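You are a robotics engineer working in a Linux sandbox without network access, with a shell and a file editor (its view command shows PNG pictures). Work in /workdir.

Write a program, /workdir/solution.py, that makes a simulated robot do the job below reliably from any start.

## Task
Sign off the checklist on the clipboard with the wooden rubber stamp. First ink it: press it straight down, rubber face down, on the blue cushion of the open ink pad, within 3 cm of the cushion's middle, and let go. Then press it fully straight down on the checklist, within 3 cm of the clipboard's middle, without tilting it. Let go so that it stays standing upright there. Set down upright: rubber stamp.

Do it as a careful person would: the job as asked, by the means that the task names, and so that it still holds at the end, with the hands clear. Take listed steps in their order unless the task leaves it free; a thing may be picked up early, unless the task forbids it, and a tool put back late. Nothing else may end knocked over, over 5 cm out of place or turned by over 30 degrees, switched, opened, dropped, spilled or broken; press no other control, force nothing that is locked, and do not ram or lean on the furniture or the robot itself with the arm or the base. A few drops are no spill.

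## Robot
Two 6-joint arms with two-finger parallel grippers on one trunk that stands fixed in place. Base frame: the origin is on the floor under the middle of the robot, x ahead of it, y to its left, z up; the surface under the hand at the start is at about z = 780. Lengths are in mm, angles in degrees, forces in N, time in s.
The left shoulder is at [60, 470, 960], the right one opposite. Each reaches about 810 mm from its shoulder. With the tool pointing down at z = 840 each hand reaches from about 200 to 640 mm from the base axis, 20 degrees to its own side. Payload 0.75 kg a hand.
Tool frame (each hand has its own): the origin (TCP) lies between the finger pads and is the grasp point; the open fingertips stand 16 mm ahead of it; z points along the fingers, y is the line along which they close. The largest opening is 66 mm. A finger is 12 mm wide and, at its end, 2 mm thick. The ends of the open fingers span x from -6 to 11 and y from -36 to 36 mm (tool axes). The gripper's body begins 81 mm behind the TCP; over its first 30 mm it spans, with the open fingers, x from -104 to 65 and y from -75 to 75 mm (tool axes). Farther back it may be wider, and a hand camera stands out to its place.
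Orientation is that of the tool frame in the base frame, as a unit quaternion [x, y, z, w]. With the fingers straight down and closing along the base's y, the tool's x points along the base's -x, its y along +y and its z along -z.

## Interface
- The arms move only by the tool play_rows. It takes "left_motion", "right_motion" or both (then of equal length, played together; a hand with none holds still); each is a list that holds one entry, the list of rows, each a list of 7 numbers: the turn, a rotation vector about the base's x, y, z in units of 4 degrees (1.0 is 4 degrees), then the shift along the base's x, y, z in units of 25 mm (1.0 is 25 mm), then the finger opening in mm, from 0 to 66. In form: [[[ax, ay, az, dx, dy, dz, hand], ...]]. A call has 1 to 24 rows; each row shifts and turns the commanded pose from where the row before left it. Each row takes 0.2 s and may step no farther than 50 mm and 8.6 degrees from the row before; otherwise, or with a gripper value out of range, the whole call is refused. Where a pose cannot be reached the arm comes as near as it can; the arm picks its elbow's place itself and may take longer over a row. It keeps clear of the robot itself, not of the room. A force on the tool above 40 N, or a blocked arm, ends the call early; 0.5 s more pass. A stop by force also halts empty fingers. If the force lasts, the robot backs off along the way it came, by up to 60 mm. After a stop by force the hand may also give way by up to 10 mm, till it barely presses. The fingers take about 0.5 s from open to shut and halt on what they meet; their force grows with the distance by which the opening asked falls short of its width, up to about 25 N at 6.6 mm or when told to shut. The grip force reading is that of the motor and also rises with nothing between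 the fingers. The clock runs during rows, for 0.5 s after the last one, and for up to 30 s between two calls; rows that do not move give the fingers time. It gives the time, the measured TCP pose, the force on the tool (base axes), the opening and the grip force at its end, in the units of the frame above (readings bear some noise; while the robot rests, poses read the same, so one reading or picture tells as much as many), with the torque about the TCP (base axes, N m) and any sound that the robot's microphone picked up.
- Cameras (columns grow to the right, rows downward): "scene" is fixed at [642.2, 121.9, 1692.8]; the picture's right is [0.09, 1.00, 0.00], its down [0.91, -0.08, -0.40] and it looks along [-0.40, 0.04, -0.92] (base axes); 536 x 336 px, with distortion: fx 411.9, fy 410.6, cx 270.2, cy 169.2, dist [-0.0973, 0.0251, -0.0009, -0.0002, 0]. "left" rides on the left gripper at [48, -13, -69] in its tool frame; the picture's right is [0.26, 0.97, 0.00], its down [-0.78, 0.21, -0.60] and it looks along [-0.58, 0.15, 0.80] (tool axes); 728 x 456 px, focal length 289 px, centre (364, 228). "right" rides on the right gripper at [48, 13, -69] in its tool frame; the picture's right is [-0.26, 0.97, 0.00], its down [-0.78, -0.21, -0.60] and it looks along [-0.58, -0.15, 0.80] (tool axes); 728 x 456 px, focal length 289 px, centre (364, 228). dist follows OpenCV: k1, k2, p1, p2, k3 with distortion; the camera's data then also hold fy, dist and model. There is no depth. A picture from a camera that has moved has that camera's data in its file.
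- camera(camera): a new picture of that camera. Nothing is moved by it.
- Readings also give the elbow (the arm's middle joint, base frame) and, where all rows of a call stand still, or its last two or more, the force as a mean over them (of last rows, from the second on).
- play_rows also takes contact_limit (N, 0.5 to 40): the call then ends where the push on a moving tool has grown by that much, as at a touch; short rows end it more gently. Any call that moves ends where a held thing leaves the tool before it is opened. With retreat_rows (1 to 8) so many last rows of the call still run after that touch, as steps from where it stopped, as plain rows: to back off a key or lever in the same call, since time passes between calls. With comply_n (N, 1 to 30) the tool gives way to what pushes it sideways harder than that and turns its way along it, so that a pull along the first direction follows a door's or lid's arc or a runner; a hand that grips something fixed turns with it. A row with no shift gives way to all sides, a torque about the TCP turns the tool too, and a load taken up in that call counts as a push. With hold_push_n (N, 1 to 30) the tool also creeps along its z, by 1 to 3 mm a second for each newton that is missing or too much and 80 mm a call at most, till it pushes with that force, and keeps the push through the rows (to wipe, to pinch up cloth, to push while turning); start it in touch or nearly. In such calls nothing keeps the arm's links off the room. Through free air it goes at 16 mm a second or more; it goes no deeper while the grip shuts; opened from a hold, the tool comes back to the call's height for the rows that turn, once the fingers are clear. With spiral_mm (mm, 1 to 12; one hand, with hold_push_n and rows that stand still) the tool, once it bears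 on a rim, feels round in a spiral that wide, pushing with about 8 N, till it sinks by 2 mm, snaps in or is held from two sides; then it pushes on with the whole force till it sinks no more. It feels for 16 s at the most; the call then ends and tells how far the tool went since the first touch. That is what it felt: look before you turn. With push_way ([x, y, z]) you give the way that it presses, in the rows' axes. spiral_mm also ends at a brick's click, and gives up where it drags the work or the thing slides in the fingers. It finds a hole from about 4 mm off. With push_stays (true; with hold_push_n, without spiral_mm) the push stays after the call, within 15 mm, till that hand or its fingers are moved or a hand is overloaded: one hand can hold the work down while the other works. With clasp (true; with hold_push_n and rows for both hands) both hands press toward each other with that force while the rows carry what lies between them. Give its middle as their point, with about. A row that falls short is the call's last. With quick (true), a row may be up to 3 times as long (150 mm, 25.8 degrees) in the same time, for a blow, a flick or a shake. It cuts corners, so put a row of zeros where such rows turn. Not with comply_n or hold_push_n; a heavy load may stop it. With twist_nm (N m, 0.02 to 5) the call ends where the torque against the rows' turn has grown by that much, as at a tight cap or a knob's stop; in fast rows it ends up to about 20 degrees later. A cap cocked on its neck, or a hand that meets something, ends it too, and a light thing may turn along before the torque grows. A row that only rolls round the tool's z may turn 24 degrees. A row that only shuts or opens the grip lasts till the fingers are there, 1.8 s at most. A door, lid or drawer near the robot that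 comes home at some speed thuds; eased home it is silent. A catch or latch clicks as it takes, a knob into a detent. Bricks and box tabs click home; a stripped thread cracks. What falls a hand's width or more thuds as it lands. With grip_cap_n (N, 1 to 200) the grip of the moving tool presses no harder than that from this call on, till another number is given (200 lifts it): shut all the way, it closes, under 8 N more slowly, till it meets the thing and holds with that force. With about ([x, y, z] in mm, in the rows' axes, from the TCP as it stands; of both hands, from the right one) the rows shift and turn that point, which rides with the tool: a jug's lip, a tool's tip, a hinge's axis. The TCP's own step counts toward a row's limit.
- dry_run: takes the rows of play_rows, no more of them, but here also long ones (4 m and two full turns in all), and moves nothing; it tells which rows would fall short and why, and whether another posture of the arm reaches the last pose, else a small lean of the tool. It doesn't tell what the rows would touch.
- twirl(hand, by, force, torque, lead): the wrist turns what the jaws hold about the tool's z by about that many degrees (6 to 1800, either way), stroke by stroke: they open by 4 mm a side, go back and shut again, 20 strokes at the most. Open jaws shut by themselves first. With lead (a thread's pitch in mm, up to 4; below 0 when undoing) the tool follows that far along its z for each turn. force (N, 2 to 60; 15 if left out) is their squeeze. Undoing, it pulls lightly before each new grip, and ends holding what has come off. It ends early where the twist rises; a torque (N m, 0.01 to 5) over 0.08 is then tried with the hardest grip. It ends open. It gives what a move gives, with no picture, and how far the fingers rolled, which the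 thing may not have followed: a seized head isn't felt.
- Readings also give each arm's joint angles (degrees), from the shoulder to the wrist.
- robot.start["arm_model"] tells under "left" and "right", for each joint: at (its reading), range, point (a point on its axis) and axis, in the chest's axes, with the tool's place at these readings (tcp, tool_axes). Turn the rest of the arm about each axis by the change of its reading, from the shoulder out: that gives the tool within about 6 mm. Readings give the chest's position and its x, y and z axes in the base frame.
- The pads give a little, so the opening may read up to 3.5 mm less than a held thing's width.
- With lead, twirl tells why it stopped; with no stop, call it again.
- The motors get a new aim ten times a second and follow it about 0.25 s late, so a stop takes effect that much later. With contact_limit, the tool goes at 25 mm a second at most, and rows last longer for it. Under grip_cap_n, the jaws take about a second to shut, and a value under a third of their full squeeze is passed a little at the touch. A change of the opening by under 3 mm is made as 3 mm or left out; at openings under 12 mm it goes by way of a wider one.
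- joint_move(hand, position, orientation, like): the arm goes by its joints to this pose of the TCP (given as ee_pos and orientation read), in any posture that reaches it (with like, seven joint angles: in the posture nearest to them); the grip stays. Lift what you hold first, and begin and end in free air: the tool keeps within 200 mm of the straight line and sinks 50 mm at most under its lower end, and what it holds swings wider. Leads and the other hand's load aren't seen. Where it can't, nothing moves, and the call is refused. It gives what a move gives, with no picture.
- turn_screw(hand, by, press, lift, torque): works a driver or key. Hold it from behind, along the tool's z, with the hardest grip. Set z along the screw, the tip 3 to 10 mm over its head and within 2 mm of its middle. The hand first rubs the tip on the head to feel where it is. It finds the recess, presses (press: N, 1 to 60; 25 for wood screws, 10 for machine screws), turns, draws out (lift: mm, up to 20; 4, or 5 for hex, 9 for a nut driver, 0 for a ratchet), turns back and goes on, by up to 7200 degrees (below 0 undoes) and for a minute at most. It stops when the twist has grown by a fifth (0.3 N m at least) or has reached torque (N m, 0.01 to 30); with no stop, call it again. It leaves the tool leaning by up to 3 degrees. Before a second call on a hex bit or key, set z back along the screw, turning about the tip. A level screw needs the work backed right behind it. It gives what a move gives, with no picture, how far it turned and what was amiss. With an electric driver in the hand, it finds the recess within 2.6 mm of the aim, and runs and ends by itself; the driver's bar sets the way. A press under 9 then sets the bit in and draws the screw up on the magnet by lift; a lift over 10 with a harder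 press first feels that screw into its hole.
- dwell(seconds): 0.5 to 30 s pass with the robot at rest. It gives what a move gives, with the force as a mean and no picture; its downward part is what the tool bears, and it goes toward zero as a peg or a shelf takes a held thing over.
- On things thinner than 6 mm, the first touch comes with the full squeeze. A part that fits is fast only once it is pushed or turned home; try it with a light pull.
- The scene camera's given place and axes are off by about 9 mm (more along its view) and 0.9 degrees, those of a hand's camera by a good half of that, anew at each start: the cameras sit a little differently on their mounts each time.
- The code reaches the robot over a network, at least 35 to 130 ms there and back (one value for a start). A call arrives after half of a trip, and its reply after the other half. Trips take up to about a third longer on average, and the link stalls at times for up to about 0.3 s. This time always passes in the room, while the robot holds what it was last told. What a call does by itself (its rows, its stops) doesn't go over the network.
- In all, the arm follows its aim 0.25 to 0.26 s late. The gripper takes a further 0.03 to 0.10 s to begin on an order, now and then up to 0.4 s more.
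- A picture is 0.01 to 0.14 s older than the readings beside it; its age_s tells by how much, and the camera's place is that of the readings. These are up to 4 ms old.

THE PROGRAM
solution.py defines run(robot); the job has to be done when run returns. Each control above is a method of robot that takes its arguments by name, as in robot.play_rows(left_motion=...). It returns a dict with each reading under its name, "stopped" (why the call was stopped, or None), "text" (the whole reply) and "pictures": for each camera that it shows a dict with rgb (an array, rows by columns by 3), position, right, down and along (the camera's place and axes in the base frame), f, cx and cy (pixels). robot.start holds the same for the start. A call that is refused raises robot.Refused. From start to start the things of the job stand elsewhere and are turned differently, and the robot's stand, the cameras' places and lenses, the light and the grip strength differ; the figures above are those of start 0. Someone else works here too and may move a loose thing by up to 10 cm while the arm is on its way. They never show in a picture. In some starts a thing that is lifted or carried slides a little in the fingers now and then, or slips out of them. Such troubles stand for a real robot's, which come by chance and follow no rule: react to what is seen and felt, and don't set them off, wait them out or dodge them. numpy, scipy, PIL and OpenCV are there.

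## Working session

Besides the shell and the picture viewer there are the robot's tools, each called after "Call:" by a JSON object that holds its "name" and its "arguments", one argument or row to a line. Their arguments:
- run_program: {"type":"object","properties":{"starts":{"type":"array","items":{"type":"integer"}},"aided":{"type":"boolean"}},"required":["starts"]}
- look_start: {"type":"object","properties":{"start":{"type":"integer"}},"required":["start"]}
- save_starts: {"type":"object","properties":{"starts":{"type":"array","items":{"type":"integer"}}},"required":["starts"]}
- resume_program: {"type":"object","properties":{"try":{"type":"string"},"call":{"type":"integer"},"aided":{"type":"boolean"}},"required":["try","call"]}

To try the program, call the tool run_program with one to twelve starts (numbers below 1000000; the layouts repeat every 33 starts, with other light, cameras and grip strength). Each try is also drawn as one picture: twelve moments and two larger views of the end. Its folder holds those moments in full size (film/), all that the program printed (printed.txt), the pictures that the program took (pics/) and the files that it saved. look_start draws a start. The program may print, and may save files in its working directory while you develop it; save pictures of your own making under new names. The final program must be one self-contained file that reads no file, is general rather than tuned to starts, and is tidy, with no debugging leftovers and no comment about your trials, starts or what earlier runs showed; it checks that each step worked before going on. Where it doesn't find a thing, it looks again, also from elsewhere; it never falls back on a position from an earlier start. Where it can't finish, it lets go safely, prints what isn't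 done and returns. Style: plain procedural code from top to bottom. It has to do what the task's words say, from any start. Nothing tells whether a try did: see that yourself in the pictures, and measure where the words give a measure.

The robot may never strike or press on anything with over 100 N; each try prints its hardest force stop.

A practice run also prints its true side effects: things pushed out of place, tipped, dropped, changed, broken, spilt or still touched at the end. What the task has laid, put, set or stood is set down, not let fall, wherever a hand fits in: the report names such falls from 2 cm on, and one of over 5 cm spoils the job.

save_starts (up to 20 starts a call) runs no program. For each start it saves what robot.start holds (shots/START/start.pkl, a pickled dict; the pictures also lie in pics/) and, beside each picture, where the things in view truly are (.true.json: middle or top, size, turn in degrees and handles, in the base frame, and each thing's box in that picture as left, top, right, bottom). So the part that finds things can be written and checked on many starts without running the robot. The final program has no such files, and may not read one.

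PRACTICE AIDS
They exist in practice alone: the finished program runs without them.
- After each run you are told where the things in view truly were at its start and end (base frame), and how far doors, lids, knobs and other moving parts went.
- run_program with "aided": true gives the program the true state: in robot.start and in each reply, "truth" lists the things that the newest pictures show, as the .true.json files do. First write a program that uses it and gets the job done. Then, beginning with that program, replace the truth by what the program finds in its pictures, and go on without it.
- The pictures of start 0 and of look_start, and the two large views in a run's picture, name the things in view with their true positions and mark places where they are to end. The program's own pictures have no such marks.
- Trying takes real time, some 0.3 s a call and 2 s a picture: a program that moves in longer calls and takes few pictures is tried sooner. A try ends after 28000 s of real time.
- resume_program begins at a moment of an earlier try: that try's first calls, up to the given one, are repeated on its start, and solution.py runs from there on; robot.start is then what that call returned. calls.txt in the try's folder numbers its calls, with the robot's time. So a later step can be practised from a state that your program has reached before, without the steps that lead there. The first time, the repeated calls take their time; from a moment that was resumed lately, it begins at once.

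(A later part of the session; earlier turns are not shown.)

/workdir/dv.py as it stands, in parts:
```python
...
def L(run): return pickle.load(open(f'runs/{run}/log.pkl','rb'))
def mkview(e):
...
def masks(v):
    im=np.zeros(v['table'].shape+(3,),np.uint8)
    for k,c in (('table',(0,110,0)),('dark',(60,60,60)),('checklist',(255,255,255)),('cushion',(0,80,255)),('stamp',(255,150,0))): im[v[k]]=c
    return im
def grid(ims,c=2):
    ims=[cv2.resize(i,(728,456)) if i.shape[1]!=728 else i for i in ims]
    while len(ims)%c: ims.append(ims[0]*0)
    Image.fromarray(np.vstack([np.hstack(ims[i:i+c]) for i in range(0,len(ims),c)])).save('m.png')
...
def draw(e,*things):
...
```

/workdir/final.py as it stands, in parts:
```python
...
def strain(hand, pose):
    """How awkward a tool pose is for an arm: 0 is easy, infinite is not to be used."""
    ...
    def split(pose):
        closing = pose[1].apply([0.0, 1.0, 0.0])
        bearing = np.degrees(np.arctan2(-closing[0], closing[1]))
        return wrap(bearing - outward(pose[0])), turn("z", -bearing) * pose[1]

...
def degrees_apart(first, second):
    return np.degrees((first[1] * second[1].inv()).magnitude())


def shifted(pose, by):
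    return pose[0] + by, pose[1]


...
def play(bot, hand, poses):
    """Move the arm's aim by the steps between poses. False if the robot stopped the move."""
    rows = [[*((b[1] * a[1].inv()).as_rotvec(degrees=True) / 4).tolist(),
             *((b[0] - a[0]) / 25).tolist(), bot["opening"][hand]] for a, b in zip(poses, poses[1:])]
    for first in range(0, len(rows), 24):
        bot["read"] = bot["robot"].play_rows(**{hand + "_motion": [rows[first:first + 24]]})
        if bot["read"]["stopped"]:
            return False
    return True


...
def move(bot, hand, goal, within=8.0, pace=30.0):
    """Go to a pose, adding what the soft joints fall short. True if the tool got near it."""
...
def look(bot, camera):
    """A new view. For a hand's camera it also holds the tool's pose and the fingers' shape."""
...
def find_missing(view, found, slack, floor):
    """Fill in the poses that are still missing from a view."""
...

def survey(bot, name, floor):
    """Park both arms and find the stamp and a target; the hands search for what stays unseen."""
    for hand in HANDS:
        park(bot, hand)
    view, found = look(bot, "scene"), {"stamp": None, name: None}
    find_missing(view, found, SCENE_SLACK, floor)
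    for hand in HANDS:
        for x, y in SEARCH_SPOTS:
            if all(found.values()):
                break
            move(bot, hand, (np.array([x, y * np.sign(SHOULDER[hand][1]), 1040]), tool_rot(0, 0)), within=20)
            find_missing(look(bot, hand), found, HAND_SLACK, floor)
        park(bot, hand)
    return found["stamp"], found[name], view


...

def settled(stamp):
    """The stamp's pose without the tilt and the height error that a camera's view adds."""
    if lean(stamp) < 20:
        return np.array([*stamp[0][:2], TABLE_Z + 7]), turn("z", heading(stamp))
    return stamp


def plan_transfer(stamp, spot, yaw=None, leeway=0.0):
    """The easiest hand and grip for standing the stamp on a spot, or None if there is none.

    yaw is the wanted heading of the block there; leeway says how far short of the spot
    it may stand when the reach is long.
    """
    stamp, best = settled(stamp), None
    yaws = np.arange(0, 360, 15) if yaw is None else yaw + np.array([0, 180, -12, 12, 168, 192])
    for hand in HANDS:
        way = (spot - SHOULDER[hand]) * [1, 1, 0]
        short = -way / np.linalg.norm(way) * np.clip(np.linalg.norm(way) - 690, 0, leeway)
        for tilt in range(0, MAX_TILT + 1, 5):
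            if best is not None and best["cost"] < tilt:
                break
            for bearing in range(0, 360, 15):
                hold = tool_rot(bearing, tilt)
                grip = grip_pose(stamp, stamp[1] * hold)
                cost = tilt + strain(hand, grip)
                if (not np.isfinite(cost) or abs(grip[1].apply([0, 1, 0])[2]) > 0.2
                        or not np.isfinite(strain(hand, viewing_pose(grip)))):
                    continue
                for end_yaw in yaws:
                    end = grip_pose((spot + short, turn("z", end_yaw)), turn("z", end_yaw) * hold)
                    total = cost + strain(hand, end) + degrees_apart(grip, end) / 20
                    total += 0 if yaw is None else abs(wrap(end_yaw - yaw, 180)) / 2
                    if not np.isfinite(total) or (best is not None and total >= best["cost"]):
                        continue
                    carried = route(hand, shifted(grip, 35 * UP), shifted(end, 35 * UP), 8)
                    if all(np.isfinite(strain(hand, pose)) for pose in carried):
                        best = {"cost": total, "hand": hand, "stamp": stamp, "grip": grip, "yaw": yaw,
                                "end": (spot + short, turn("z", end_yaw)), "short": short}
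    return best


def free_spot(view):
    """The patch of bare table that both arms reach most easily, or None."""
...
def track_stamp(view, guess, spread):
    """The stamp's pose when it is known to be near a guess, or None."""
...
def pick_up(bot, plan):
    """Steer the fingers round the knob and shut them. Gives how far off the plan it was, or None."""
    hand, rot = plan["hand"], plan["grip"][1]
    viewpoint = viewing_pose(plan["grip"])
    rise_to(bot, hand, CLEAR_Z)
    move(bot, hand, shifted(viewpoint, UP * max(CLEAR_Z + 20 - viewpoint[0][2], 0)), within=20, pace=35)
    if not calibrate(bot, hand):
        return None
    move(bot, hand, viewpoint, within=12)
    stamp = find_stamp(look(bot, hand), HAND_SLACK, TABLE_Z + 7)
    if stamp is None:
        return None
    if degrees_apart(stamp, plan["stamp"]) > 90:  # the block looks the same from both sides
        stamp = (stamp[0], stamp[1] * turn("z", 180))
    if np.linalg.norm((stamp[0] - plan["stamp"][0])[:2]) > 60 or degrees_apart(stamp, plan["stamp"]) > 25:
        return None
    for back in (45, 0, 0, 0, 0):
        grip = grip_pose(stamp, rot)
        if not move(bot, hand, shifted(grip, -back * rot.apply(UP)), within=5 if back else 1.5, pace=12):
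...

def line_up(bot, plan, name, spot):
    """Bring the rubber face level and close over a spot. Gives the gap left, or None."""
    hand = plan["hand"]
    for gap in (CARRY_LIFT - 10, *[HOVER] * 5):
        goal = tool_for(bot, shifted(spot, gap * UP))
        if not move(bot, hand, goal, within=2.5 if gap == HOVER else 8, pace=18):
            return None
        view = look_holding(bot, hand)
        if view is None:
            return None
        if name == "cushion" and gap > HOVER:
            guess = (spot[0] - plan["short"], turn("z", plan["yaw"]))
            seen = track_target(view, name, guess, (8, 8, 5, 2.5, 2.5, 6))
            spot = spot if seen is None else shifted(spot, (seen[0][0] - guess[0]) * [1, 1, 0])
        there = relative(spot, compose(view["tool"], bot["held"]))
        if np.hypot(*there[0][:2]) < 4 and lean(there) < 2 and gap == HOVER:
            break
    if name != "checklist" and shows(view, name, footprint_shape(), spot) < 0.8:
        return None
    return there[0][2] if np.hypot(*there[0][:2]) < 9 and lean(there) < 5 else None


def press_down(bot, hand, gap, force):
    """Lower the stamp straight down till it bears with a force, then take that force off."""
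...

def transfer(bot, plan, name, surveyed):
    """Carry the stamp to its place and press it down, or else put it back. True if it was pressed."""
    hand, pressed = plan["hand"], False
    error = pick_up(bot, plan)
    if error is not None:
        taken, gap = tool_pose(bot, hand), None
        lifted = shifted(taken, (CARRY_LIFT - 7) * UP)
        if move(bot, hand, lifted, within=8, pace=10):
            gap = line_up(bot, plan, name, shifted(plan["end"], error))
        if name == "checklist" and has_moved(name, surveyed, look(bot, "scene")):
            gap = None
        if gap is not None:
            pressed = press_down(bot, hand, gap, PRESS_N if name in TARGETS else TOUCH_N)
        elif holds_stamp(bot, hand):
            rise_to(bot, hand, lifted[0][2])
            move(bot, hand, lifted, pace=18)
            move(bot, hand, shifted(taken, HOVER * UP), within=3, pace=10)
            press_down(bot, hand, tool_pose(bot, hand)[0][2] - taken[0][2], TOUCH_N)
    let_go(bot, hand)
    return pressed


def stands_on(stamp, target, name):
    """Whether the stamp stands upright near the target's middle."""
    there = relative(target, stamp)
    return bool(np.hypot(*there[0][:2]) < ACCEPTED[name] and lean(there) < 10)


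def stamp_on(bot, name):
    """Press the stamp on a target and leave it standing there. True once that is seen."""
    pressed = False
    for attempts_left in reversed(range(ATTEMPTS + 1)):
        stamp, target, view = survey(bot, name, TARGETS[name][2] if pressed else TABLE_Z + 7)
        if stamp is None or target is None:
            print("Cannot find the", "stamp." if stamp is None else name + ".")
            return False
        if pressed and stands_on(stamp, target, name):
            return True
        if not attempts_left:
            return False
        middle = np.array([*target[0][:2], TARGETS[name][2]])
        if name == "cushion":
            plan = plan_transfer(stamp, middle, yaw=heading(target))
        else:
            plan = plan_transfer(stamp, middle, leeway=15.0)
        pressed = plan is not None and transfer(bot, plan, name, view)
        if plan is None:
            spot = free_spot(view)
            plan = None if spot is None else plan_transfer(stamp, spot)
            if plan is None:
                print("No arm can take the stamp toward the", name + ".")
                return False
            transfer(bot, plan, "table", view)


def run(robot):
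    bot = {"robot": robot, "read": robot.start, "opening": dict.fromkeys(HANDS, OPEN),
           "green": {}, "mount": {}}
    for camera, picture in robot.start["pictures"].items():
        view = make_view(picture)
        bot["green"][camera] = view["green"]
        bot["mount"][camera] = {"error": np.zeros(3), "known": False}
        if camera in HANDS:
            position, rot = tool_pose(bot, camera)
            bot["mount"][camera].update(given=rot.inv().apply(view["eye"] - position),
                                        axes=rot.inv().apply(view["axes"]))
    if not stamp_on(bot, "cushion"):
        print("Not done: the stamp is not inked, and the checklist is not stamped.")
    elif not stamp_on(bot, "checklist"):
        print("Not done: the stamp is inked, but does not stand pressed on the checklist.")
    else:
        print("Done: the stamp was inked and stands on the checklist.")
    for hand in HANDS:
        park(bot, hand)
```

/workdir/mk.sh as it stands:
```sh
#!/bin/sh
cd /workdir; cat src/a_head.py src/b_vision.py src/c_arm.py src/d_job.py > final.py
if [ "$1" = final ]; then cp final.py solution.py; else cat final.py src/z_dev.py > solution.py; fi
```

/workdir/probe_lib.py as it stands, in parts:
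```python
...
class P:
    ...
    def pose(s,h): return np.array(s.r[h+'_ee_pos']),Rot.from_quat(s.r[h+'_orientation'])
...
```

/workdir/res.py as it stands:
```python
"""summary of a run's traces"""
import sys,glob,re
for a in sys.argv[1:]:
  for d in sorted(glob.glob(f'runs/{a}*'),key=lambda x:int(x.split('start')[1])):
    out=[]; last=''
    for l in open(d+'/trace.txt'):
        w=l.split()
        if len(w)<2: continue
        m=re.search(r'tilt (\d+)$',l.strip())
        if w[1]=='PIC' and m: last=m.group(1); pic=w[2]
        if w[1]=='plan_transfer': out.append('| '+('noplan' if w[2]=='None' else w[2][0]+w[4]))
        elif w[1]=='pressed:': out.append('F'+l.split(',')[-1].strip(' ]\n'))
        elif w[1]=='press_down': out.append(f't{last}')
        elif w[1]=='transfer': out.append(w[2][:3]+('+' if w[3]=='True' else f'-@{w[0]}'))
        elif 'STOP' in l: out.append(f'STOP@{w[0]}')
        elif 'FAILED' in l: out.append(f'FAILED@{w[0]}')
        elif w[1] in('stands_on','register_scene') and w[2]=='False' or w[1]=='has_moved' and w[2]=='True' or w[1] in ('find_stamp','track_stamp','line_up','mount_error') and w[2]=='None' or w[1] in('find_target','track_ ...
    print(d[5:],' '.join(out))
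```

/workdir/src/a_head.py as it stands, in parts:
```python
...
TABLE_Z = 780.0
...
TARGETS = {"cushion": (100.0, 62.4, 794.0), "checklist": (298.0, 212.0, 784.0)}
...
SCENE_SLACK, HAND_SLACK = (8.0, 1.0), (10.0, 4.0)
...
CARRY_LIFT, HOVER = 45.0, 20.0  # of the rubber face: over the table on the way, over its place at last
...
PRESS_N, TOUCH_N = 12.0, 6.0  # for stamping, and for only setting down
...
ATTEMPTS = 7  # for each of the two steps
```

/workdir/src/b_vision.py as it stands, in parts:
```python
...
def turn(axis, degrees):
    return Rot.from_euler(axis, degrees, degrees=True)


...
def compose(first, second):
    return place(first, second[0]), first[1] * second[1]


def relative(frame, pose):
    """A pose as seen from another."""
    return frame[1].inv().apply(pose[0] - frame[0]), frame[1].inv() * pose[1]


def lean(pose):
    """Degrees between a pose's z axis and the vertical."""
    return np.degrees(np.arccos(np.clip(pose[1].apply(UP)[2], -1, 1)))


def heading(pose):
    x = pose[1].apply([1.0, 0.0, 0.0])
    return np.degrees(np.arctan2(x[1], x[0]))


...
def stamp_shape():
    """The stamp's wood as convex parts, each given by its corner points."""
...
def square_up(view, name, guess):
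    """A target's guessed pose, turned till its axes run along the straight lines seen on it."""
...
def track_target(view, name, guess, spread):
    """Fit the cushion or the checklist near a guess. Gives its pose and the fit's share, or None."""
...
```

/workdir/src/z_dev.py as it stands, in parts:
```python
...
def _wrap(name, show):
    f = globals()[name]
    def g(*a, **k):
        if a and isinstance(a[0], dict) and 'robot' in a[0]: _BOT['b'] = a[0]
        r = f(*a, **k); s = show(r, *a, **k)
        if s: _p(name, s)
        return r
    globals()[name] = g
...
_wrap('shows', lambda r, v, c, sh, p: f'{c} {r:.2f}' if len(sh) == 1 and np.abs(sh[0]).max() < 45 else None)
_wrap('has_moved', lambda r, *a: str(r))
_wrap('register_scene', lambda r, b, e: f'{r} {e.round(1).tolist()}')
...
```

```bash
cd /workdir && python3 - <<'EOF'
def sub(path, a, b, n=1):
    s=open(path).read()
    assert s.count(a)>=1, (path, a)
    open(path,'w').write(s.replace(a,b) if n==0 else s.replace(a,b,n))
V='src/b_vision.py'; J='src/d_job.py'; A='src/c_arm.py'; H='src/a_head.py'
sub(A,'''        bot["read"] = bot["robot"].play_rows(**{hand + "_motion": [rows[first:first + 24]]})
        if''','''        try:
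            bot["read"] = bot["robot"].play_rows(**{hand + "_motion": [rows[first:first + 24]]})
        except bot["robot"].Refused:
            return False
        if''')
sub(A,'"""Move the arm\'s aim by the steps between poses. False if the robot stopped the move."""','"""Move the arm\'s aim by the steps between poses. False if the robot stopped or refused it."""')
sub(A,'def survey(bot, name, floor):','def survey(bot, name):')
sub(A,'find_missing(view, found, SCENE_SLACK, floor)\n    for hand','find_missing(view, found, SCENE_SLACK, bot["floor"])\n    for hand')
sub(A,'find_missing(look(bot, hand), found, HAND_SLACK, floor)','find_missing(look(bot, hand), found, HAND_SLACK, bot["floor"])')
sub(J,'''def settled(stamp):
    """The stamp's pose without the tilt and the height error that a camera's view adds."""
    if lean(stamp) < 20:
        return np.array([*stamp[0][:2], TABLE_Z + 7]), turn("z", heading(stamp))
    return stamp
''','''def settled(pose, height):
    """An upright thing's pose without the tilt and the height error that a camera's view adds."""
    return (np.array([*pose[0][:2], height]), turn("z", heading(pose))) if lean(pose) < 20 else pose
''')
sub(J,'''def plan_transfer(stamp, spot, yaw=None, leeway=0.0):
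    """The easiest hand and grip for standing the stamp on a spot, or None if there is none.

    yaw is the wanted heading of the block there; leeway says how far short of the spot
    it may stand when the reach is long.
    """
    stamp, best = settled(stamp), None
''','''def plan_transfer(stamp, spot, failed, yaw=None, leeway=0.0):
    """The easiest hand and grip for standing the stamp on a spot, or None if there is none.

    Grips like those of the failed plans count as harder. yaw is the wanted heading of the
    block there; leeway says how far short of the spot it may stand when the reach is long.
    """
    best = None
''')
sub(J,'''                cost = tilt + strain(hand, grip)
''','''                cost = tilt + strain(hand, grip)
                cost += 12 * sum(plan["hand"] == hand and degrees_apart(plan["grip"], grip) < 20 for plan in failed)
''')
sub(J,'''"grip": grip, "yaw": yaw,
                                "end": (spot + short, turn("z", end_yaw)), "short": short}''','''"grip": grip,
                                "end": (spot + short, turn("z", end_yaw))}''')
sub(J,'HAND_SLACK, TABLE_Z + 7)\n    if stamp is None','HAND_SLACK, bot["floor"])\n    if stamp is None')
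sub(J,'''def line_up(bot, plan, name, spot):
    """Bring the rubber face level and close over a spot. Gives the gap left, or None."""
    hand = plan["hand"]
''','''def line_up(bot, hand, spot, name, target):
    """Bring the rubber face level and close over a spot on a target. Gives the gap left, or None."""
''')
sub(J,'''        if name == "cushion" and gap > HOVER:
            guess = (spot[0] - plan["short"], turn("z", plan["yaw"]))
            seen = track_target(view, name, guess, (8, 8, 5, 2.5, 2.5, 6))
            spot = spot if seen is None else shifted(spot, (seen[0][0] - guess[0]) * [1, 1, 0])
''','''        if name in TARGETS and gap > HOVER:
            level = square_up(view, name, target)
            seen, share = track_target(view, name, level, (6, 6, 5, 0.5, 0.5, 0.5)) or (level, 0)
            shift = np.clip(seen[0] - target[0], -12, 12) * [1, 1, 0] * (share > 0.8)
            spot = (spot[0] + shift, level[1] * target[1].inv() * spot[1])
''')
sub(J,'''def transfer(bot, plan, name, surveyed):
''','''def transfer(bot, plan, name, target, surveyed):
''')
sub(J,'gap = line_up(bot, plan, name, shifted(plan["end"], error))','gap = line_up(bot, hand, shifted(plan["end"], error), name, shifted(target, error))')
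sub(J,'''            pressed = press_down(bot, hand, gap, PRESS_N if name in TARGETS else TOUCH_N)
''','''            pressed = press_down(bot, hand, gap, PRESS_N if name in TARGETS else TOUCH_N)
            bot["floor"] = target[0][2]
''')
s=open(J).read()
i=s.index('def stamp_on'); j=s.index('def run')
s=s[:i]+'''def stamp_on(bot, name):
    """Press the stamp on a target and leave it standing there. True once that is seen."""
    pressed, failed = False, []
    for attempts_left in reversed(range(ATTEMPTS + 1)):
        stamp, target, view = survey(bot, name)
        if stamp is None or target is None:
            print("Cannot find the", "stamp." if stamp is None else name + ".")
            return False
        if pressed and stands_on(stamp, target, name):
            return True
        if not attempts_left:
            return False
        stamp, target = settled(stamp, bot["floor"]), settled(target, TARGETS[name][2])
        if name == "cushion":
            plan = plan_transfer(stamp, target[0], failed, yaw=heading(target))
        else:
            plan = plan_transfer(stamp, target[0], failed, leeway=15.0)
        pressed = plan is not None and transfer(bot, plan, name, target, view)

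        # Where no grip reaches both places, stand the stamp between the arms and take it anew.
        if plan is None:
            spot = free_spot(view)
            plan = None if spot is None else plan_transfer(stamp, spot, failed)
            if plan is None:
                print("No arm can take the stamp toward the", name + ".")
                return False
            if transfer(bot, plan, "table", plan["end"], view):
                continue
        if not pressed:
            failed.append(plan)


'''+s[j:]
s=s.replace('''"green": {}, "mount": {}}''','''"floor": TABLE_Z, "green": {}, "mount": {}}''')
open(J,'w').write(s)
Z='src/z_dev.py'
sub(Z,"_wrap('has_moved'","_wrap('square_up', lambda r, v, n, g: str((r[1]*g[1].inv()).as_rotvec(degrees=True).round(1).tolist()))\n_wrap('has_moved'")
EOF
./mk.sh && python3 -c "import solution" && rm -f trace.txt moves.txt; sed -i 's/plan_transfer(\([a-z_]*\), *\([a-z_\[\]0-9]*\)/plan_transfer(\1, \2/' evalplan.py; cat evalplan.py; awk 'length>115' final.py
```

```text
import time,sys,final
from final import *
from data import load
exec(' '.join(sys.argv[2:]))
for s in eval(sys.argv[1]):
    st,T,B=load(s); t=time.time()
    S=(np.array([*T['rubber stamp']['centre'][:2],780.]),turn('z',-90)); P=np.array(T['ink pad_top']['top']); C=np.array([*T['clipboard']['centre'][:2],784.])
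    def f(p):
        if p is None: return 'None'
        end=compose(p['end'],relative(p['stamp'],p['grip']))
        sp=[round(np.linalg.norm(q[0]-200*q[1].apply(UP)-SHOULDER[p['hand']])) for q in (p['grip'],end)]
        return f"{p['hand'][0]} t{180-lean(p['grip']):.0f} c{p['cost']:.0f} {sp} turn {degrees_apart(end,p['grip']):.0f}"
    a=plan_transfer(S,P,yaw=T['ink pad_top']['yaw']); b=plan_transfer((P,turn('z',T['ink pad_top']['yaw'])),C,leeway=15)
    print(s,f(a),'|',f(b),f'{time.time()-t:.0f}s')
                cost += 12 * sum(plan["hand"] == hand and degrees_apart(plan["grip"], grip) < 20 for plan in failed)
```

Call:
{"name": "run_program", "arguments": {
  "starts": [99,100,101,102,103,104,105,106,107,108,109,110]
}}

```text
start 99: the program ran to its end; ended at 105 s after 94 calls; force stops 0; side effects: none; picture: runs/013_start99/film.png
truly, at the start (base frame, mm): rubber stamp middle [501.0, 71.0, 819.0], turned -90.0 degrees; ink pad top [403.0, -83.0, 794.0], turned 157.0 degrees; clipboard middle [367.0, 343.0, 789.0], turned 3.0 degrees; ink pad middle [389.0, -116.0, 788.0], turned 157.0 degrees; shirt back panel middle [690.0, -91.0, 783.0], its own corners [[594.0, 198.0, 783.0], [600.0, -374.0, 782.0], [638.0, -356.0, 784.0], [711.0, 70.0, 785.0]], 57% lying open
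truly, at the end (base frame, mm): rubber stamp middle [369.0, 341.0, 823.0], turned -28.0 degrees; ink pad top [403.0, -83.0, 794.0], turned 157.0 degrees; clipboard middle [367.0, 343.0, 789.0], turned 3.0 degrees
Done: the stamp was inked and stands on the checklist.

start 100: the program ran to its end; ended at 152 s after 150 calls; force stops 0; side effects: none; picture: runs/013_start100/film.png
truly, at the start (base frame, mm): rubber stamp middle [362.0, -103.0, 819.0], turned -90.0 degrees; ink pad top [551.0, -341.0, 794.0], turned 145.0 degrees; clipboard middle [472.0, 175.0, 789.0], turned 4.0 degrees; ink pad middle [530.0, -371.0, 788.0], turned 145.0 degrees; shirt back panel middle [740.0, -91.0, 783.0], its own corners [[644.0, 198.0, 783.0], [650.0, -375.0, 782.0], [688.0, -356.0, 784.0], [761.0, 70.0, 785.0]], 57% lying open
truly, at the end (base frame, mm): rubber stamp middle [473.0, 177.0, 823.0], turned -46.0 degrees; ink pad top [551.0, -341.0, 794.0], turned 145.0 degrees; clipboard middle [472.0, 175.0, 789.0], turned 4.0 degrees
truly, parts that move: iron heat dial turns from 0 (shut) to 240 (open) degrees: 180 at the start, 180 to 180 on the way, 180 at the end
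Done: the stamp was inked and stands on the checklist.

start 101: the program ran to its end; ended at 108 s after 104 calls; force stops 0; side effects: none; picture: runs/013_start101/film.png
truly, at the start (base frame, mm): rubber stamp middle [490.0, -159.0, 819.0], turned -90.0 degrees; ink pad top [358.0, -370.0, 794.0], turned -69.0 degrees; clipboard middle [426.0, 159.0, 789.0], turned 177.0 degrees; ink pad middle [392.0, -357.0, 788.0], turned -69.0 degrees; shirt back panel middle [690.0, -41.0, 783.0], its own corners [[594.0, 248.0, 783.0], [600.0, -325.0, 782.0], [638.0, -306.0, 784.0], [711.0, 120.0, 785.0]], 57% lying open
truly, at the end (base frame, mm): rubber stamp middle [419.0, 149.0, 823.0], turned -90.0 degrees; ink pad top [358.0, -370.0, 794.0], turned -69.0 degrees; clipboard middle [426.0, 159.0, 789.0], turned 177.0 degrees; ink pad middle [392.0, -357.0, 788.0], turned -69.0 degrees
Done: the stamp was inked and stands on the checklist.

start 102: the program ran to its end; ended at 104 s after 90 calls; force stops 0; side effects: none; picture: runs/013_start102/film.png
truly, at the start (base frame, mm): rubber stamp middle [450.0, -118.0, 819.0], turned -90.0 degrees; ink pad top [456.0, -430.0, 794.0], turned 144.0 degrees; clipboard middle [453.0, 116.0, 789.0], turned -165.0 degrees; ink pad middle [435.0, -459.0, 788.0], turned 144.0 degrees
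truly, at the end (base frame, mm): rubber stamp middle [449.0, 108.0, 823.0], turned -30.0 degrees; ink pad top [456.0, -430.0, 794.0], turned 144.0 degrees; clipboard middle [453.0, 116.0, 789.0], turned -165.0 degrees; ink pad middle [435.0, -459.0, 788.0], turned 144.0 degrees
Done: the stamp was inked and stands on the checklist.

start 103: the program ran to its end; ended at 103 s after 86 calls; force stops 0; side effects: none; picture: runs/013_start103/film.png
truly, at the start (base frame, mm): rubber stamp middle [518.0, -72.0, 819.0], turned -90.0 degrees; ink pad top [364.0, -161.0, 794.0], turned -6.0 degrees; clipboard middle [430.0, 150.0, 789.0], turned 0.0 degrees; ink pad middle [368.0, -125.0, 788.0], turned -6.0 degrees; looped cloth scrap middle [710.0, 287.0, 785.0]; shirt back panel middle [690.0, -141.0, 783.0], its own corners [[594.0, 148.0, 783.0], [600.0, -425.0, 782.0], [638.0, -406.0, 784.0], [711.0, 20.0, 785.0]], 57% lying open; bundle ticket middle [716.0, 319.0, 780.0], its own corners [[680.0, 335.0, 780.0], [691.0, 290.0, 780.0], [751.0, 304.0, 780.0], [741.0, 349.0, 780.0]], 100% lying open
truly, at the end (base frame, mm): rubber stamp middle [432.0, 149.0, 823.0], turned -30.0 degrees; ink pad top [364.0, -161.0, 794.0], turned -6.0 degrees; clipboard middle [430.0, 150.0, 789.0], turned 0.0 degrees
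Done: the stamp was inked and stands on the checklist.

start 104: the program ran to its end; ended at 102 s after 85 calls; force stops 0; side effects: none; picture: runs/013_start104/film.png
truly, at the start (base frame, mm): rubber stamp middle [327.0, -99.0, 819.0], turned -90.0 degrees; ink pad top [319.0, -354.0, 794.0], turned -35.0 degrees; clipboard middle [397.0, 189.0, 789.0], turned -179.0 degrees; ink pad middle [340.0, -324.0, 788.0], turned -35.0 degrees; shirt back panel middle [640.0, -141.0, 783.0], its own corners [[544.0, 148.0, 783.0], [550.0, -425.0, 782.0], [588.0, -406.0, 784.0], [661.0, 20.0, 785.0]], 57% lying open; looped cloth scrap middle [660.0, 287.0, 785.0]
truly, at the end (base frame, mm): rubber stamp middle [389.0, 173.0, 823.0], turned -44.0 degrees; ink pad top [319.0, -354.0, 794.0], turned -35.0 degrees; clipboard middle [397.0, 189.0, 789.0], turned -179.0 degrees; ink pad middle [340.0, -324.0, 788.0], turned -35.0 degrees
Done: the stamp was inked and stands on the checklist.

start 105: the program ran to its end; ended at 105 s after 98 calls; force stops 0; side effects: none; picture: runs/013_start105/film.png
truly, at the start (base frame, mm): rubber stamp middle [436.0, -122.0, 819.0], turned -90.0 degrees; ink pad top [367.0, -327.0, 794.0], turned -101.0 degrees; clipboard middle [399.0, 110.0, 789.0], turned -178.0 degrees; ink pad middle [403.0, -334.0, 788.0], turned -101.0 degrees; shirt back panel middle [690.0, -91.0, 783.0], its own corners [[594.0, 198.0, 783.0], [600.0, -375.0, 782.0], [638.0, -356.0, 784.0], [711.0, 70.0, 785.0]], 57% lying open
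truly, at the end (base frame, mm): rubber stamp middle [400.0, 108.0, 823.0], turned -120.0 degrees; ink pad top [367.0, -327.0, 794.0], turned -101.0 degrees; clipboard middle [399.0, 110.0, 789.0], turned -178.0 degrees; ink pad middle [403.0, -334.0, 788.0], turned -101.0 degrees
Done: the stamp was inked and stands on the checklist.

start 106: the program ran to its end; ended at 130 s after 124 calls; force stops 0; side effects: none; picture: runs/013_start106/film.png
truly, at the start (base frame, mm): rubber stamp middle [344.0, -172.0, 819.0], turned -90.0 degrees; ink pad top [468.0, -154.0, 794.0], turned -23.0 degrees; clipboard middle [425.0, 212.0, 789.0], turned -2.0 degrees; ink pad middle [482.0, -121.0, 788.0], turned -23.0 degrees
truly, at the end (base frame, mm): rubber stamp middle [487.0, 288.0, 823.0], turned -15.0 degrees; ink pad top [468.0, -154.0, 794.0], turned -23.0 degrees; clipboard middle [486.0, 289.0, 789.0], turned -3.0 degrees
Done: the stamp was inked and stands on the checklist.

start 107: the program ran to its end; ended at 98 s after 93 calls; force stops 0; side effects: none; picture: runs/013_start107/film.png
truly, at the start (base frame, mm): rubber stamp middle [481.0, 11.0, 819.0], turned -90.0 degrees; ink pad top [421.0, -100.0, 794.0], turned 131.0 degrees; clipboard middle [438.0, 432.0, 789.0], turned 65.0 degrees; uncut label strip middle [666.0, -708.0, 750.0], its own corners [[365.0, -635.0, 750.0], [357.0, -693.0, 750.0], [967.0, -781.0, 750.0], [975.0, -723.0, 750.0]], 100% lying open; looped cloth scrap middle [710.0, 337.0, 785.0]
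truly, at the end (base frame, mm): rubber stamp middle [441.0, 434.0, 823.0], turned -45.0 degrees; ink pad top [421.0, -100.0, 794.0], turned 131.0 degrees; clipboard middle [438.0, 432.0, 789.0], turned 65.0 degrees
Done: the stamp was inked and stands on the checklist.

start 108: the program ran to its end; ended at 103 s after 99 calls; force stops 0; side effects: none; picture: runs/013_start108/film.png
truly, at the start (base frame, mm): rubber stamp middle [324.0, 163.0, 819.0], turned -90.0 degrees; ink pad top [429.0, -4.0, 794.0], turned -139.0 degrees; clipboard middle [416.0, 428.0, 789.0], turned 177.0 degrees; ink pad middle [453.0, -31.0, 788.0], turned -139.0 degrees; shirt back panel middle [690.0, -41.0, 783.0], its own corners [[594.0, 248.0, 783.0], [600.0, -325.0, 782.0], [638.0, -306.0, 784.0], [711.0, 120.0, 785.0]], 57% lying open
truly, at the end (base frame, mm): rubber stamp middle [416.0, 427.0, 823.0], turned -151.0 degrees; ink pad top [429.0, -4.0, 794.0], turned -139.0 degrees; clipboard middle [416.0, 428.0, 789.0], turned 177.0 degrees
Done: the stamp was inked and stands on the checklist.

start 109: the program ran to its end; ended at 154 s after 127 calls; force stops 0; side effects: none; picture: runs/013_start109/film.png
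truly, at the start (base frame, mm): rubber stamp middle [444.0, 119.0, 819.0], turned -90.0 degrees; ink pad top [461.0, 1.0, 794.0], turned 157.0 degrees; clipboard middle [445.0, 444.0, 789.0], turned 110.0 degrees; ink pad middle [447.0, -32.0, 788.0], turned 157.0 degrees; shirt back panel middle [690.0, -41.0, 783.0], its own corners [[594.0, 248.0, 783.0], [600.0, -324.0, 782.0], [638.0, -306.0, 784.0], [711.0, 120.0, 785.0]], 57% lying open; looped cloth scrap middle [710.0, 387.0, 785.0]
truly, at the end (base frame, mm): rubber stamp middle [447.0, 445.0, 823.0], turned 149.0 degrees; ink pad top [461.0, 1.0, 794.0], turned 157.0 degrees; clipboard middle [445.0, 444.0, 789.0], turned 110.0 degrees
Done: the stamp was inked and stands on the checklist.

start 110: the program ran to its end; ended at 140 s after 133 calls; force stops 0; side effects: none; picture: runs/013_start110/film.png
truly, at the start (base frame, mm): rubber stamp middle [394.0, -29.0, 819.0], turned -90.0 degrees; ink pad top [367.0, -197.0, 794.0], turned -67.0 degrees; clipboard middle [385.0, 281.0, 789.0], turned 170.0 degrees; ink pad middle [400.0, -183.0, 788.0], turned -67.0 degrees; shirt back panel middle [640.0, -41.0, 783.0], its own corners [[544.0, 248.0, 783.0], [550.0, -325.0, 782.0], [588.0, -306.0, 784.0], [661.0, 120.0, 785.0]], 57% lying open; looped cloth scrap middle [660.0, 387.0, 785.0]
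truly, at the end (base frame, mm): rubber stamp middle [384.0, 283.0, 823.0], turned -61.0 degrees; ink pad top [367.0, -197.0, 794.0], turned -67.0 degrees; clipboard middle [385.0, 281.0, 789.0], turned 170.0 degrees
Done: the stamp was inked and stands on the checklist.
```

```bash
cd /workdir; python3 res.py 013; cat runs/013_start106/trace.txt | cut -c1-170
```

```text
013_start99 | l30 F21.8 !track_stamp@48.0 t cus+ | l35 F25.1 t che+
013_start100 | r0 F13.8 t cus+ | noplan | r0 F13.0 t tab+ | l25 F15.5 t che+
013_start101 | r0 F20.5 t cus+ | r45 F18.7 t che+
013_start102 | r5 F18.7 t cus+ | r40 F14.5 t che+
013_start103 | r20 F16.5 t cus+ | l40 F19.1 t che+
013_start104 | r0 F21.7 t cus+ | r50 F10.9 t che+
013_start105 | r0 !mount_error@11.2 F19.3 t cus+ | r35 F15.6 t che+
013_start106 | r0 F13.1 t cus+ | noplan | r10 F12.5 t tab+ | l15 F21.5 t che+
013_start107 | r25 F20.3 t cus+ | l35 F17.4 t che+
013_start108 | l25 F22.7 t cus+ | l20 F25.6 t che+
013_start109 | l25 !track_stamp@29.3 !line_up@29.3 F13.3 t cus-@52.2 | l25 F19.0 t cus+ | l25 F21.0 t che+
013_start110 | r10 F24.4 t cus+ | noplan | r0 F15.6 t tab+ | l0 F19.5 t che+
   6.9 PIC 0 scene 
   6.9 find_stamp [356.8, -174.4, 777.3] z[0.1, 0.3] yaw 90
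   6.9 find_target cushion [479.9, -151.3, 793.6] z[-0.0, -0.1] yaw 158
   6.9 plan_transfer right tilt 0 cost 7 grip [358.0, -173.0, 843.0] end [480.0, -151.0, 794.0] 158
  10.6 PIC 1 right 
  10.6 mount_error [-6.4 -0.  -2.6]
  11.7 PIC 2 right 
  11.7 find_stamp [348.5, -187.1, 779.0] z[0.5, 3.1] yaw 91
  13.5 PIC 3 right 
  13.5 track_stamp [348.3, -183.9, 779.5] z[0.4, 3.0] yaw 91 knob in tool [1.1, 0.6, 46.4] [-2.1, 2.5]
  15.1 PIC 4 right 
  15.1 track_stamp [348.3, -181.3, 780.2] z[0.4, 2.8] yaw 91 knob in tool [0.6, 2.6, 2.2] [-1.7, 2.2]
  20.7 PIC 5 right 
  20.7 track_stamp [348.1, -181.1, 779.8] z[0.5, 2.8] yaw 91 knob in tool [1.0, 0.6, -0.2] [-1.7, 2.3]
  20.7 register_scene True [-8.2, -3.7, -0.0]
  22.6 set_fingers 0.0 -> 27.8 at [349.6, -178.4, 840.2]
  22.6 PIC 6 right 
  22.6 track_stamp [348.8, -182.2, 779.9] z[0.6, 2.7] yaw 91 knob in tool [0.9, -0.4, -0.1] [-1.8, 2.1]
  29.4 PIC 7 right 
  29.4 track_stamp [475.9, -155.0, 830.4] z[0.2, -0.4] yaw 158 knob in tool [0.8, -0.4, -0.1] [-1.9, 2.0]
  29.4 square_up [-2.3, 2.0, -0.4]
  29.4 track_target cushion [-2.3, -8.9, -1.2] share 1.00
  30.7 PIC 8 right 
  30.7 track_stamp [469.9, -163.8, 814.7] z[2.0, 2.1] yaw 157 knob in tool [0.8, -0.4, -0.1] [-1.8, 2.0]
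  30.7 shows cushion 1.00
  30.7 line_up 20.687012724000443
  39.1 pressed: force [-12.9, -7.5, 13.1]
  39.1 PIC 9 right 
  39.1 track_stamp [472.3, -161.8, 794.7] z[1.0, 2.4] yaw 157 knob in tool [1.0, -0.1, -0.3] [-2.6, 2.0]
  40.6 press_down (np.float64(20.687012724000443), 12.0) True at [470.9, -159.4, 854.5]
  41.8 set_fingers 66.0 -> 65.8 at [468.6, -160.7, 854.4]
  44.8 transfer cushion True
  50.9 PIC 10 scene 
  50.9 find_stamp [473.2, -161.3, 791.1] z[0.2, 0.4] yaw -22
  50.9 find_target cushion [470.0, -152.9, 796.3] z[-0.2, 0.0] yaw 158
  50.9 stands_on True
  50.9 PIC 11 scene 
  50.9 find_stamp [473.1, -161.2, 791.2] z[0.2, 0.4] yaw -21
  50.9 find_target checklist [425.6, 213.4, 788.3] z[-0.0, 0.1] yaw 89
  50.9 plan_transfer None
  50.9 free_spot [390. -10. 780.]
  50.9 plan_transfer right tilt 10 cost 15 grip [474.0, -160.0, 857.0] end [390.0, -10.0, 780.0] -15
  56.2 PIC 12 right 
  56.2 find_stamp [469.8, -166.6, 790.2] z[0.4, 1.4] yaw 159
  58.1 PIC 13 right 
  58.1 track_stamp [469.4, -165.3, 792.0] z[0.8, 2.2] yaw -21 knob in tool [-0.8, 1.5, 44.8] [-12.0, 1.2]
  59.6 PIC 14 right 
  59.6 track_stamp [470.0, -162.9, 792.5] z[0.9, 2.2] yaw -22 knob in tool [0.5, 2.6, 2.2] [-12.2, 1.1]
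  60.5 PIC 15 right 
  60.5 track_stamp [469.8, -163.2, 792.5] z[0.9, 2.3] yaw -22 knob in tool [2.9, 0.4, 2.1] [-12.4, 1.5]
  60.5 register_scene True [-2.4, 0.5, -0.0]
  61.9 set_fingers 0.0 -> 28.6 at [472.7, -158.1, 855.9]
  61.9 PIC 16 right 
  61.9 track_stamp [470.1, -162.4, 793.0] z[0.9, 1.9] yaw -22 knob in tool [3.2, -0.2, 1.8] [-12.2, 1.3]
  68.1 PIC 17 right 
  68.1 track_stamp [389.0, -8.9, 816.6] z[-0.6, -0.4] yaw -15 knob in tool [3.6, -0.3, 1.6] [-11.7, 1.3]
  69.9 PIC 18 right 
  69.9 track_stamp [387.2, -10.0, 799.2] z[-0.1, -0.2] yaw -15 knob in tool [3.7, -0.4, 1.5] [-11.7, 1.2]
  69.9 shows table 1.00
  69.9 line_up 19.207580778900933
  77.3 pressed: force [-3.8, -3.5, 12.5]
  77.3 PIC 19 right 
  77.3 track_stamp [386.6, -9.3, 779.1] z[0.5, 1.7] yaw -15 knob in tool [3.6, -0.4, 1.1] [-13.8, 2.1]
  78.5 press_down (np.float64(19.207580778900933), 6.0) True at [389.1, -4.6, 841.7]
  79.7 set_fingers 66.0 -> 66.0 at [388.7, -7.1, 836.7]
  82.6 transfer table True
  89.0 PIC 20 scene 
  89.0 find_stamp [382.1, -3.2, 777.8] z[0.2, 0.4] yaw -16
  89.0 find_target checklist [483.5, 292.0, 788.0] z[-0.0, -0.0] yaw 88
  89.0 plan_transfer left tilt 15 cost 17 grip [383.0, -4.0, 843.0] end [484.0, 292.0, 784.0] -15
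  93.6 PIC 21 left 
  93.6 mount_error [ 1.1  0.  -2.2]
  94.7 PIC 22 left 
  94.7 find_stamp [380.3, -12.5, 785.6] z[0.3, 3.4] yaw -11
  97.3 PIC 23 left 
  97.3 track_stamp [378.0, -13.2, 783.2] z[0.2, 3.3] yaw -11 knob in tool [2.8, -0.9, 49.5] [-12.5, 2.4]
  99.6 PIC 24 left 
  99.6 track_stamp [377.4, -11.9, 782.4] z[0.6, 3.4] yaw -11 knob in tool [3.7, 1.1, 2.2] [-13.0, 2.8]
  99.6 register_scene True [-4.0, -5.1, 0.0]
 101.1 set_fingers 0.0 -> 28.3 at [380.8, -12.7, 846.4]
 101.1 PIC 25 left 
 101.1 track_stamp [377.3, -13.9, 782.1] z[0.3, 2.9] yaw -11 knob in tool [3.8, -0.1, 2.3] [-13.3, 2.0]
 108.8 PIC 26 left 
 108.8 track_stamp [478.9, 288.0, 824.6] z[-0.1, 0.3] yaw -15 knob in tool [3.2, 0.2, 2.2] [-13.4, 2.0]
 108.8 square_up [-2.0, -0.7, 4.7]
 108.8 track_target checklist [7.9, -3.7, 0.4] share 0.96
 110.8 PIC 27 left 
 110.8 track_stamp [485.9, 283.5, 802.6] z[-0.9, 1.7] yaw -10 knob in tool [3.3, 0.2, 2.2] [-13.3, 2.0]
 110.8 line_up 18.632628671416043
 110.8 PIC 28 scene 
 110.8 has_moved False
 120.0 pressed: force [-12.2, 4.8, 21.5]
 120.0 PIC 29 left 
 120.0 track_stamp [488.2, 281.8, 783.3] z[-0.7, 2.6] yaw -10 knob in tool [3.2, 0.1, 2.0] [-13.2, 3.1]
 121.7 press_down (np.float64(18.632628671416043), 12.0) True at [490.0, 282.6, 847.7]
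 122.9 set_fingers 66.0 -> 66.0 at [489.4, 282.8, 847.3]
 125.9 transfer checklist True
 130.0 PIC 30 scene 
 130.0 find_stamp [480.8, 287.0, 785.2] z[0.0, -0.0] yaw -16
 130.0 find_target checklist [479.6, 286.8, 788.1] z[-0.0, -0.0] yaw 88
 130.0 stands_on True
```

View /workdir/runs/013_start106/film.png

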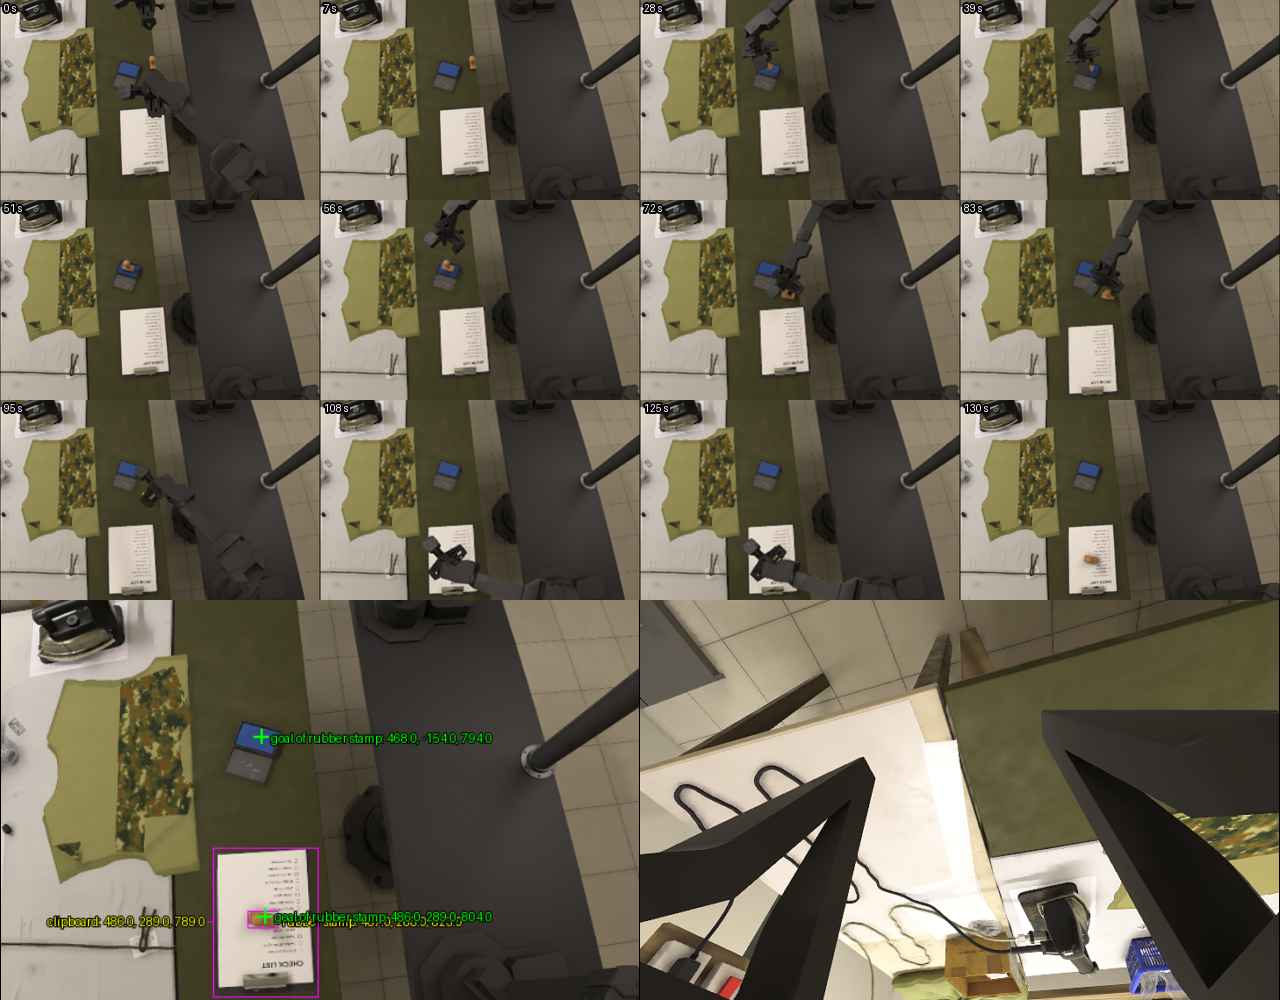

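```bash
cd /workdir && sed -n 1,45p runs/013_start109/trace.txt | cut -c1-170; cat dv.py; ls runs/013_start109
```

```text
   7.0 PIC 0 scene 
   7.0 find_stamp [459.8, 120.8, 778.0] z[-0.3, 0.0] yaw 89
   7.0 find_target cushion [475.6, 7.2, 792.7] z[0.0, -0.1] yaw 157
   7.0 plan_transfer left tilt 25 cost 42 grip [460.0, 120.0, 844.0] end [476.0, 7.0, 794.0] 157
  12.4 PIC 1 left 
  12.4 mount_error [-4.8 -0.2 -0.2]
  13.8 PIC 2 left 
  13.8 find_stamp [445.1, 122.2, 776.3] z[-1.2, -0.8] yaw 88
  15.9 PIC 3 left 
  15.9 track_stamp [444.8, 118.8, 777.2] z[-1.2, -0.4] yaw 88 knob in tool [-1.4, -0.9, 46.8] [-24.8, -0.7]
  19.1 PIC 4 left 
  19.1 track_stamp [444.5, 117.8, 777.4] z[-1.4, -1.0] yaw 88 knob in tool [1.4, -1.4, 1.0] [-25.3, -1.0]
  19.1 register_scene True [-16.7, -4.0, -0.0]
  20.8 set_fingers 0.0 -> 28.1 at [442.6, 116.4, 840.3]
  20.8 PIC 5 left 
  20.8 track_stamp [444.0, 120.3, 777.7] z[-0.3, -3.3] yaw 87 knob in tool [1.8, 0.0, 0.8] [-27.0, 0.6]
  29.3 PIC 6 left 
  29.3 track_stamp None
  29.3 line_up None
  46.4 pressed: force [-4.0, 4.8, 13.3]
  46.4 PIC 7 left 
  46.4 track_stamp [444.2, 118.0, 777.5] z[-0.4, -1.7] yaw 88 knob in tool [2.0, -0.1, 0.6] [-26.2, 0.0]
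  47.9 press_down (np.float64(19.5), 6.0) True at [442.4, 115.6, 840.0]
  49.1 set_fingers 66.0 -> 65.9 at [441.9, 116.6, 838.8]
  52.2 transfer cushion False
  59.2 PIC 8 scene 
  59.2 find_stamp [442.4, 116.7, 778.4] z[-0.2, 0.0] yaw 89
  59.2 find_target cushion [458.4, 3.6, 793.0] z[-0.0, -0.1] yaw 157
  59.2 plan_transfer left tilt 25 cost 44 grip [443.0, 117.0, 844.0] end [458.0, 4.0, 794.0] -23
  64.6 PIC 9 left 
  64.6 find_stamp [449.1, 116.8, 783.4] z[-2.3, -0.9] yaw 85
  68.2 PIC 10 left 
  68.2 track_stamp [446.4, 117.8, 782.2] z[-1.3, -1.2] yaw 88 knob in tool [0.9, 0.7, 44.0] [-22.4, 0.6]
  71.0 PIC 11 left 
  71.0 track_stamp [445.3, 117.6, 781.2] z[-1.2, -1.4] yaw 88 knob in tool [2.7, -0.6, 2.2] [-22.5, -0.3]
  71.0 register_scene True [1.7, -0.6, 0.0]
  72.4 set_fingers 0.0 -> 28.3 at [445.4, 118.2, 844.1]
  72.4 PIC 12 left 
  72.4 track_stamp [444.8, 118.0, 781.4] z[-1.5, -1.4] yaw 88 knob in tool [2.5, -0.1, 0.6] [-22.3, -0.2]
  83.9 PIC 13 left 
  83.9 track_stamp [462.0, 5.8, 823.2] z[1.1, -0.8] yaw -23 knob in tool [2.2, -0.0, 1.0] [-22.6, -0.1]
  83.9 square_up [2.2, -0.2, -1.8]
  83.9 track_target cushion [2.6, -2.2, 0.2] share 0.93
  85.8 PIC 14 left 
  85.8 track_stamp [464.6, -1.0, 814.4] z[-0.4, -2.1] yaw -25 knob in tool [2.1, 0.1, 1.0] [-22.7, -0.0]
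import pickle,sys,numpy as np,cv2
from final import *
from PIL import Image
def L(run): return pickle.load(open(f'runs/{run}/log.pkl','rb'))
def mkview(e):
    cam=e['tag']; view=make_view(e['pic'])
    if cam in HANDS:
        mount=e['mount'][cam]
        rot = Rot.from_matrix(view["axes"].T @ mount["axes"])
        view["tool"] = (view["eye"] - rot.apply(mount["given"]), rot)
        view["eye"] = view["eye"] + rot.apply(mount["error"])
        view["covers"] = [place(view["tool"], part) for part in finger_shape(e["read"][cam + "_opening"])]
    elif 'scene' in e['mount']: view['eye']=view['eye']+e['mount']['scene']['error']
    return view
def proj(view,P):
    seen=(np.atleast_2d(P)-view['eye'])@view['axes'].T
    return cv2.projectPoints(seen,np.zeros(3),np.zeros(3),view['lens'],view['dist'])[0][:,0]
def masks(v):
    im=np.zeros(v['table'].shape+(3,),np.uint8)
    for k,c in (('table',(0,110,0)),('dark',(60,60,60)),('checklist',(255,255,255)),('cushion',(0,80,255)),('stamp',(255,150,0))): im[v[k]]=c
    return im
def grid(ims,c=2):
    ims=[cv2.resize(i,(728,456)) if i.shape[1]!=728 else i for i in ims]
    while len(ims)%c: ims.append(ims[0]*0)
    Image.fromarray(np.vstack([np.hstack(ims[i:i+c]) for i in range(0,len(ims),c)])).save('m.png')
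def f(p): return 'None' if p is None else f"{np.round(p[0],1).tolist()} z{np.round(np.degrees(p[1].apply(UP)[:2]),1).tolist()} yaw {heading(p):.0f}"
def draw(e,*things):
    v=mkview(e); im=e['pic']['rgb'].copy()
    for n,col in (('checklist',(255,0,0)),('stamp',(0,255,0))):
        for c in blobs(v[n],200): im[c[:,1],c[:,0]]=col
    for shape,pose in things:
        if pose is None: continue
        for part in shape:
            P=place(pose,part)
            if len(part)==4:
                P=np.vstack([np.linspace(P[i],P[(i+1)%4],60) for i in range(4)]); P=P[(P-v['eye'])@v['axes'][2]>20]
                for u in proj(v,P): cv2.circle(im,tuple(np.clip(u,-999,1999).astype(int).tolist()),1,(0,255,255),-1)
            else: cv2.polylines(im,[cv2.convexHull(proj(v,P).astype(np.int32))],True,(0,255,255),1)
    return im
calls.txt
film
film.png
log.pkl
moves.txt
pics
printed.txt
solution.py
trace.txt
```

```bash
cd /workdir && cat > t.py <<'EOF'
from dv import *
log=L('013_start109'); ims=[]
v0=mkview(log[5]); p0=track_stamp(v0,(np.array([444,120,778.]),turn('z',87)),(4,2,6,6,6,6)); held=relative(v0['tool'],p0)
v=mkview(log[6]); g=compose(v['tool'],held)
ims+=[draw(log[6],(stamp_shape(),g)),masks(v)]
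print(v['green'], mkview(log[5])['green'])
log=L('013_start99')
print([l for l in open('runs/013_start99/trace.txt') if l.split()[0]=='48.0'])
i=int([l for l in open('runs/013_start99/trace.txt') if l.split()[0]=='48.0' and 'PIC' in l][0].split()[2])
v=mkview(log[i]); ims+=[draw(log[i]),masks(v)]; print(v['green'],mkview(log[i-1])['green'])
grid(ims)
EOF
python3 t.py
```

```text
[89.14964 87.46947 57.62539] [93.854706 92.1752   61.048264]
['  48.0 pressed: force [10.7, -16.3, 21.8]\n', '  48.0 PIC 8 left \n', '  48.0 track_stamp None\n']
[84.824104 83.17328  56.03162 ] [81.59568  80.0319   53.687943]
```

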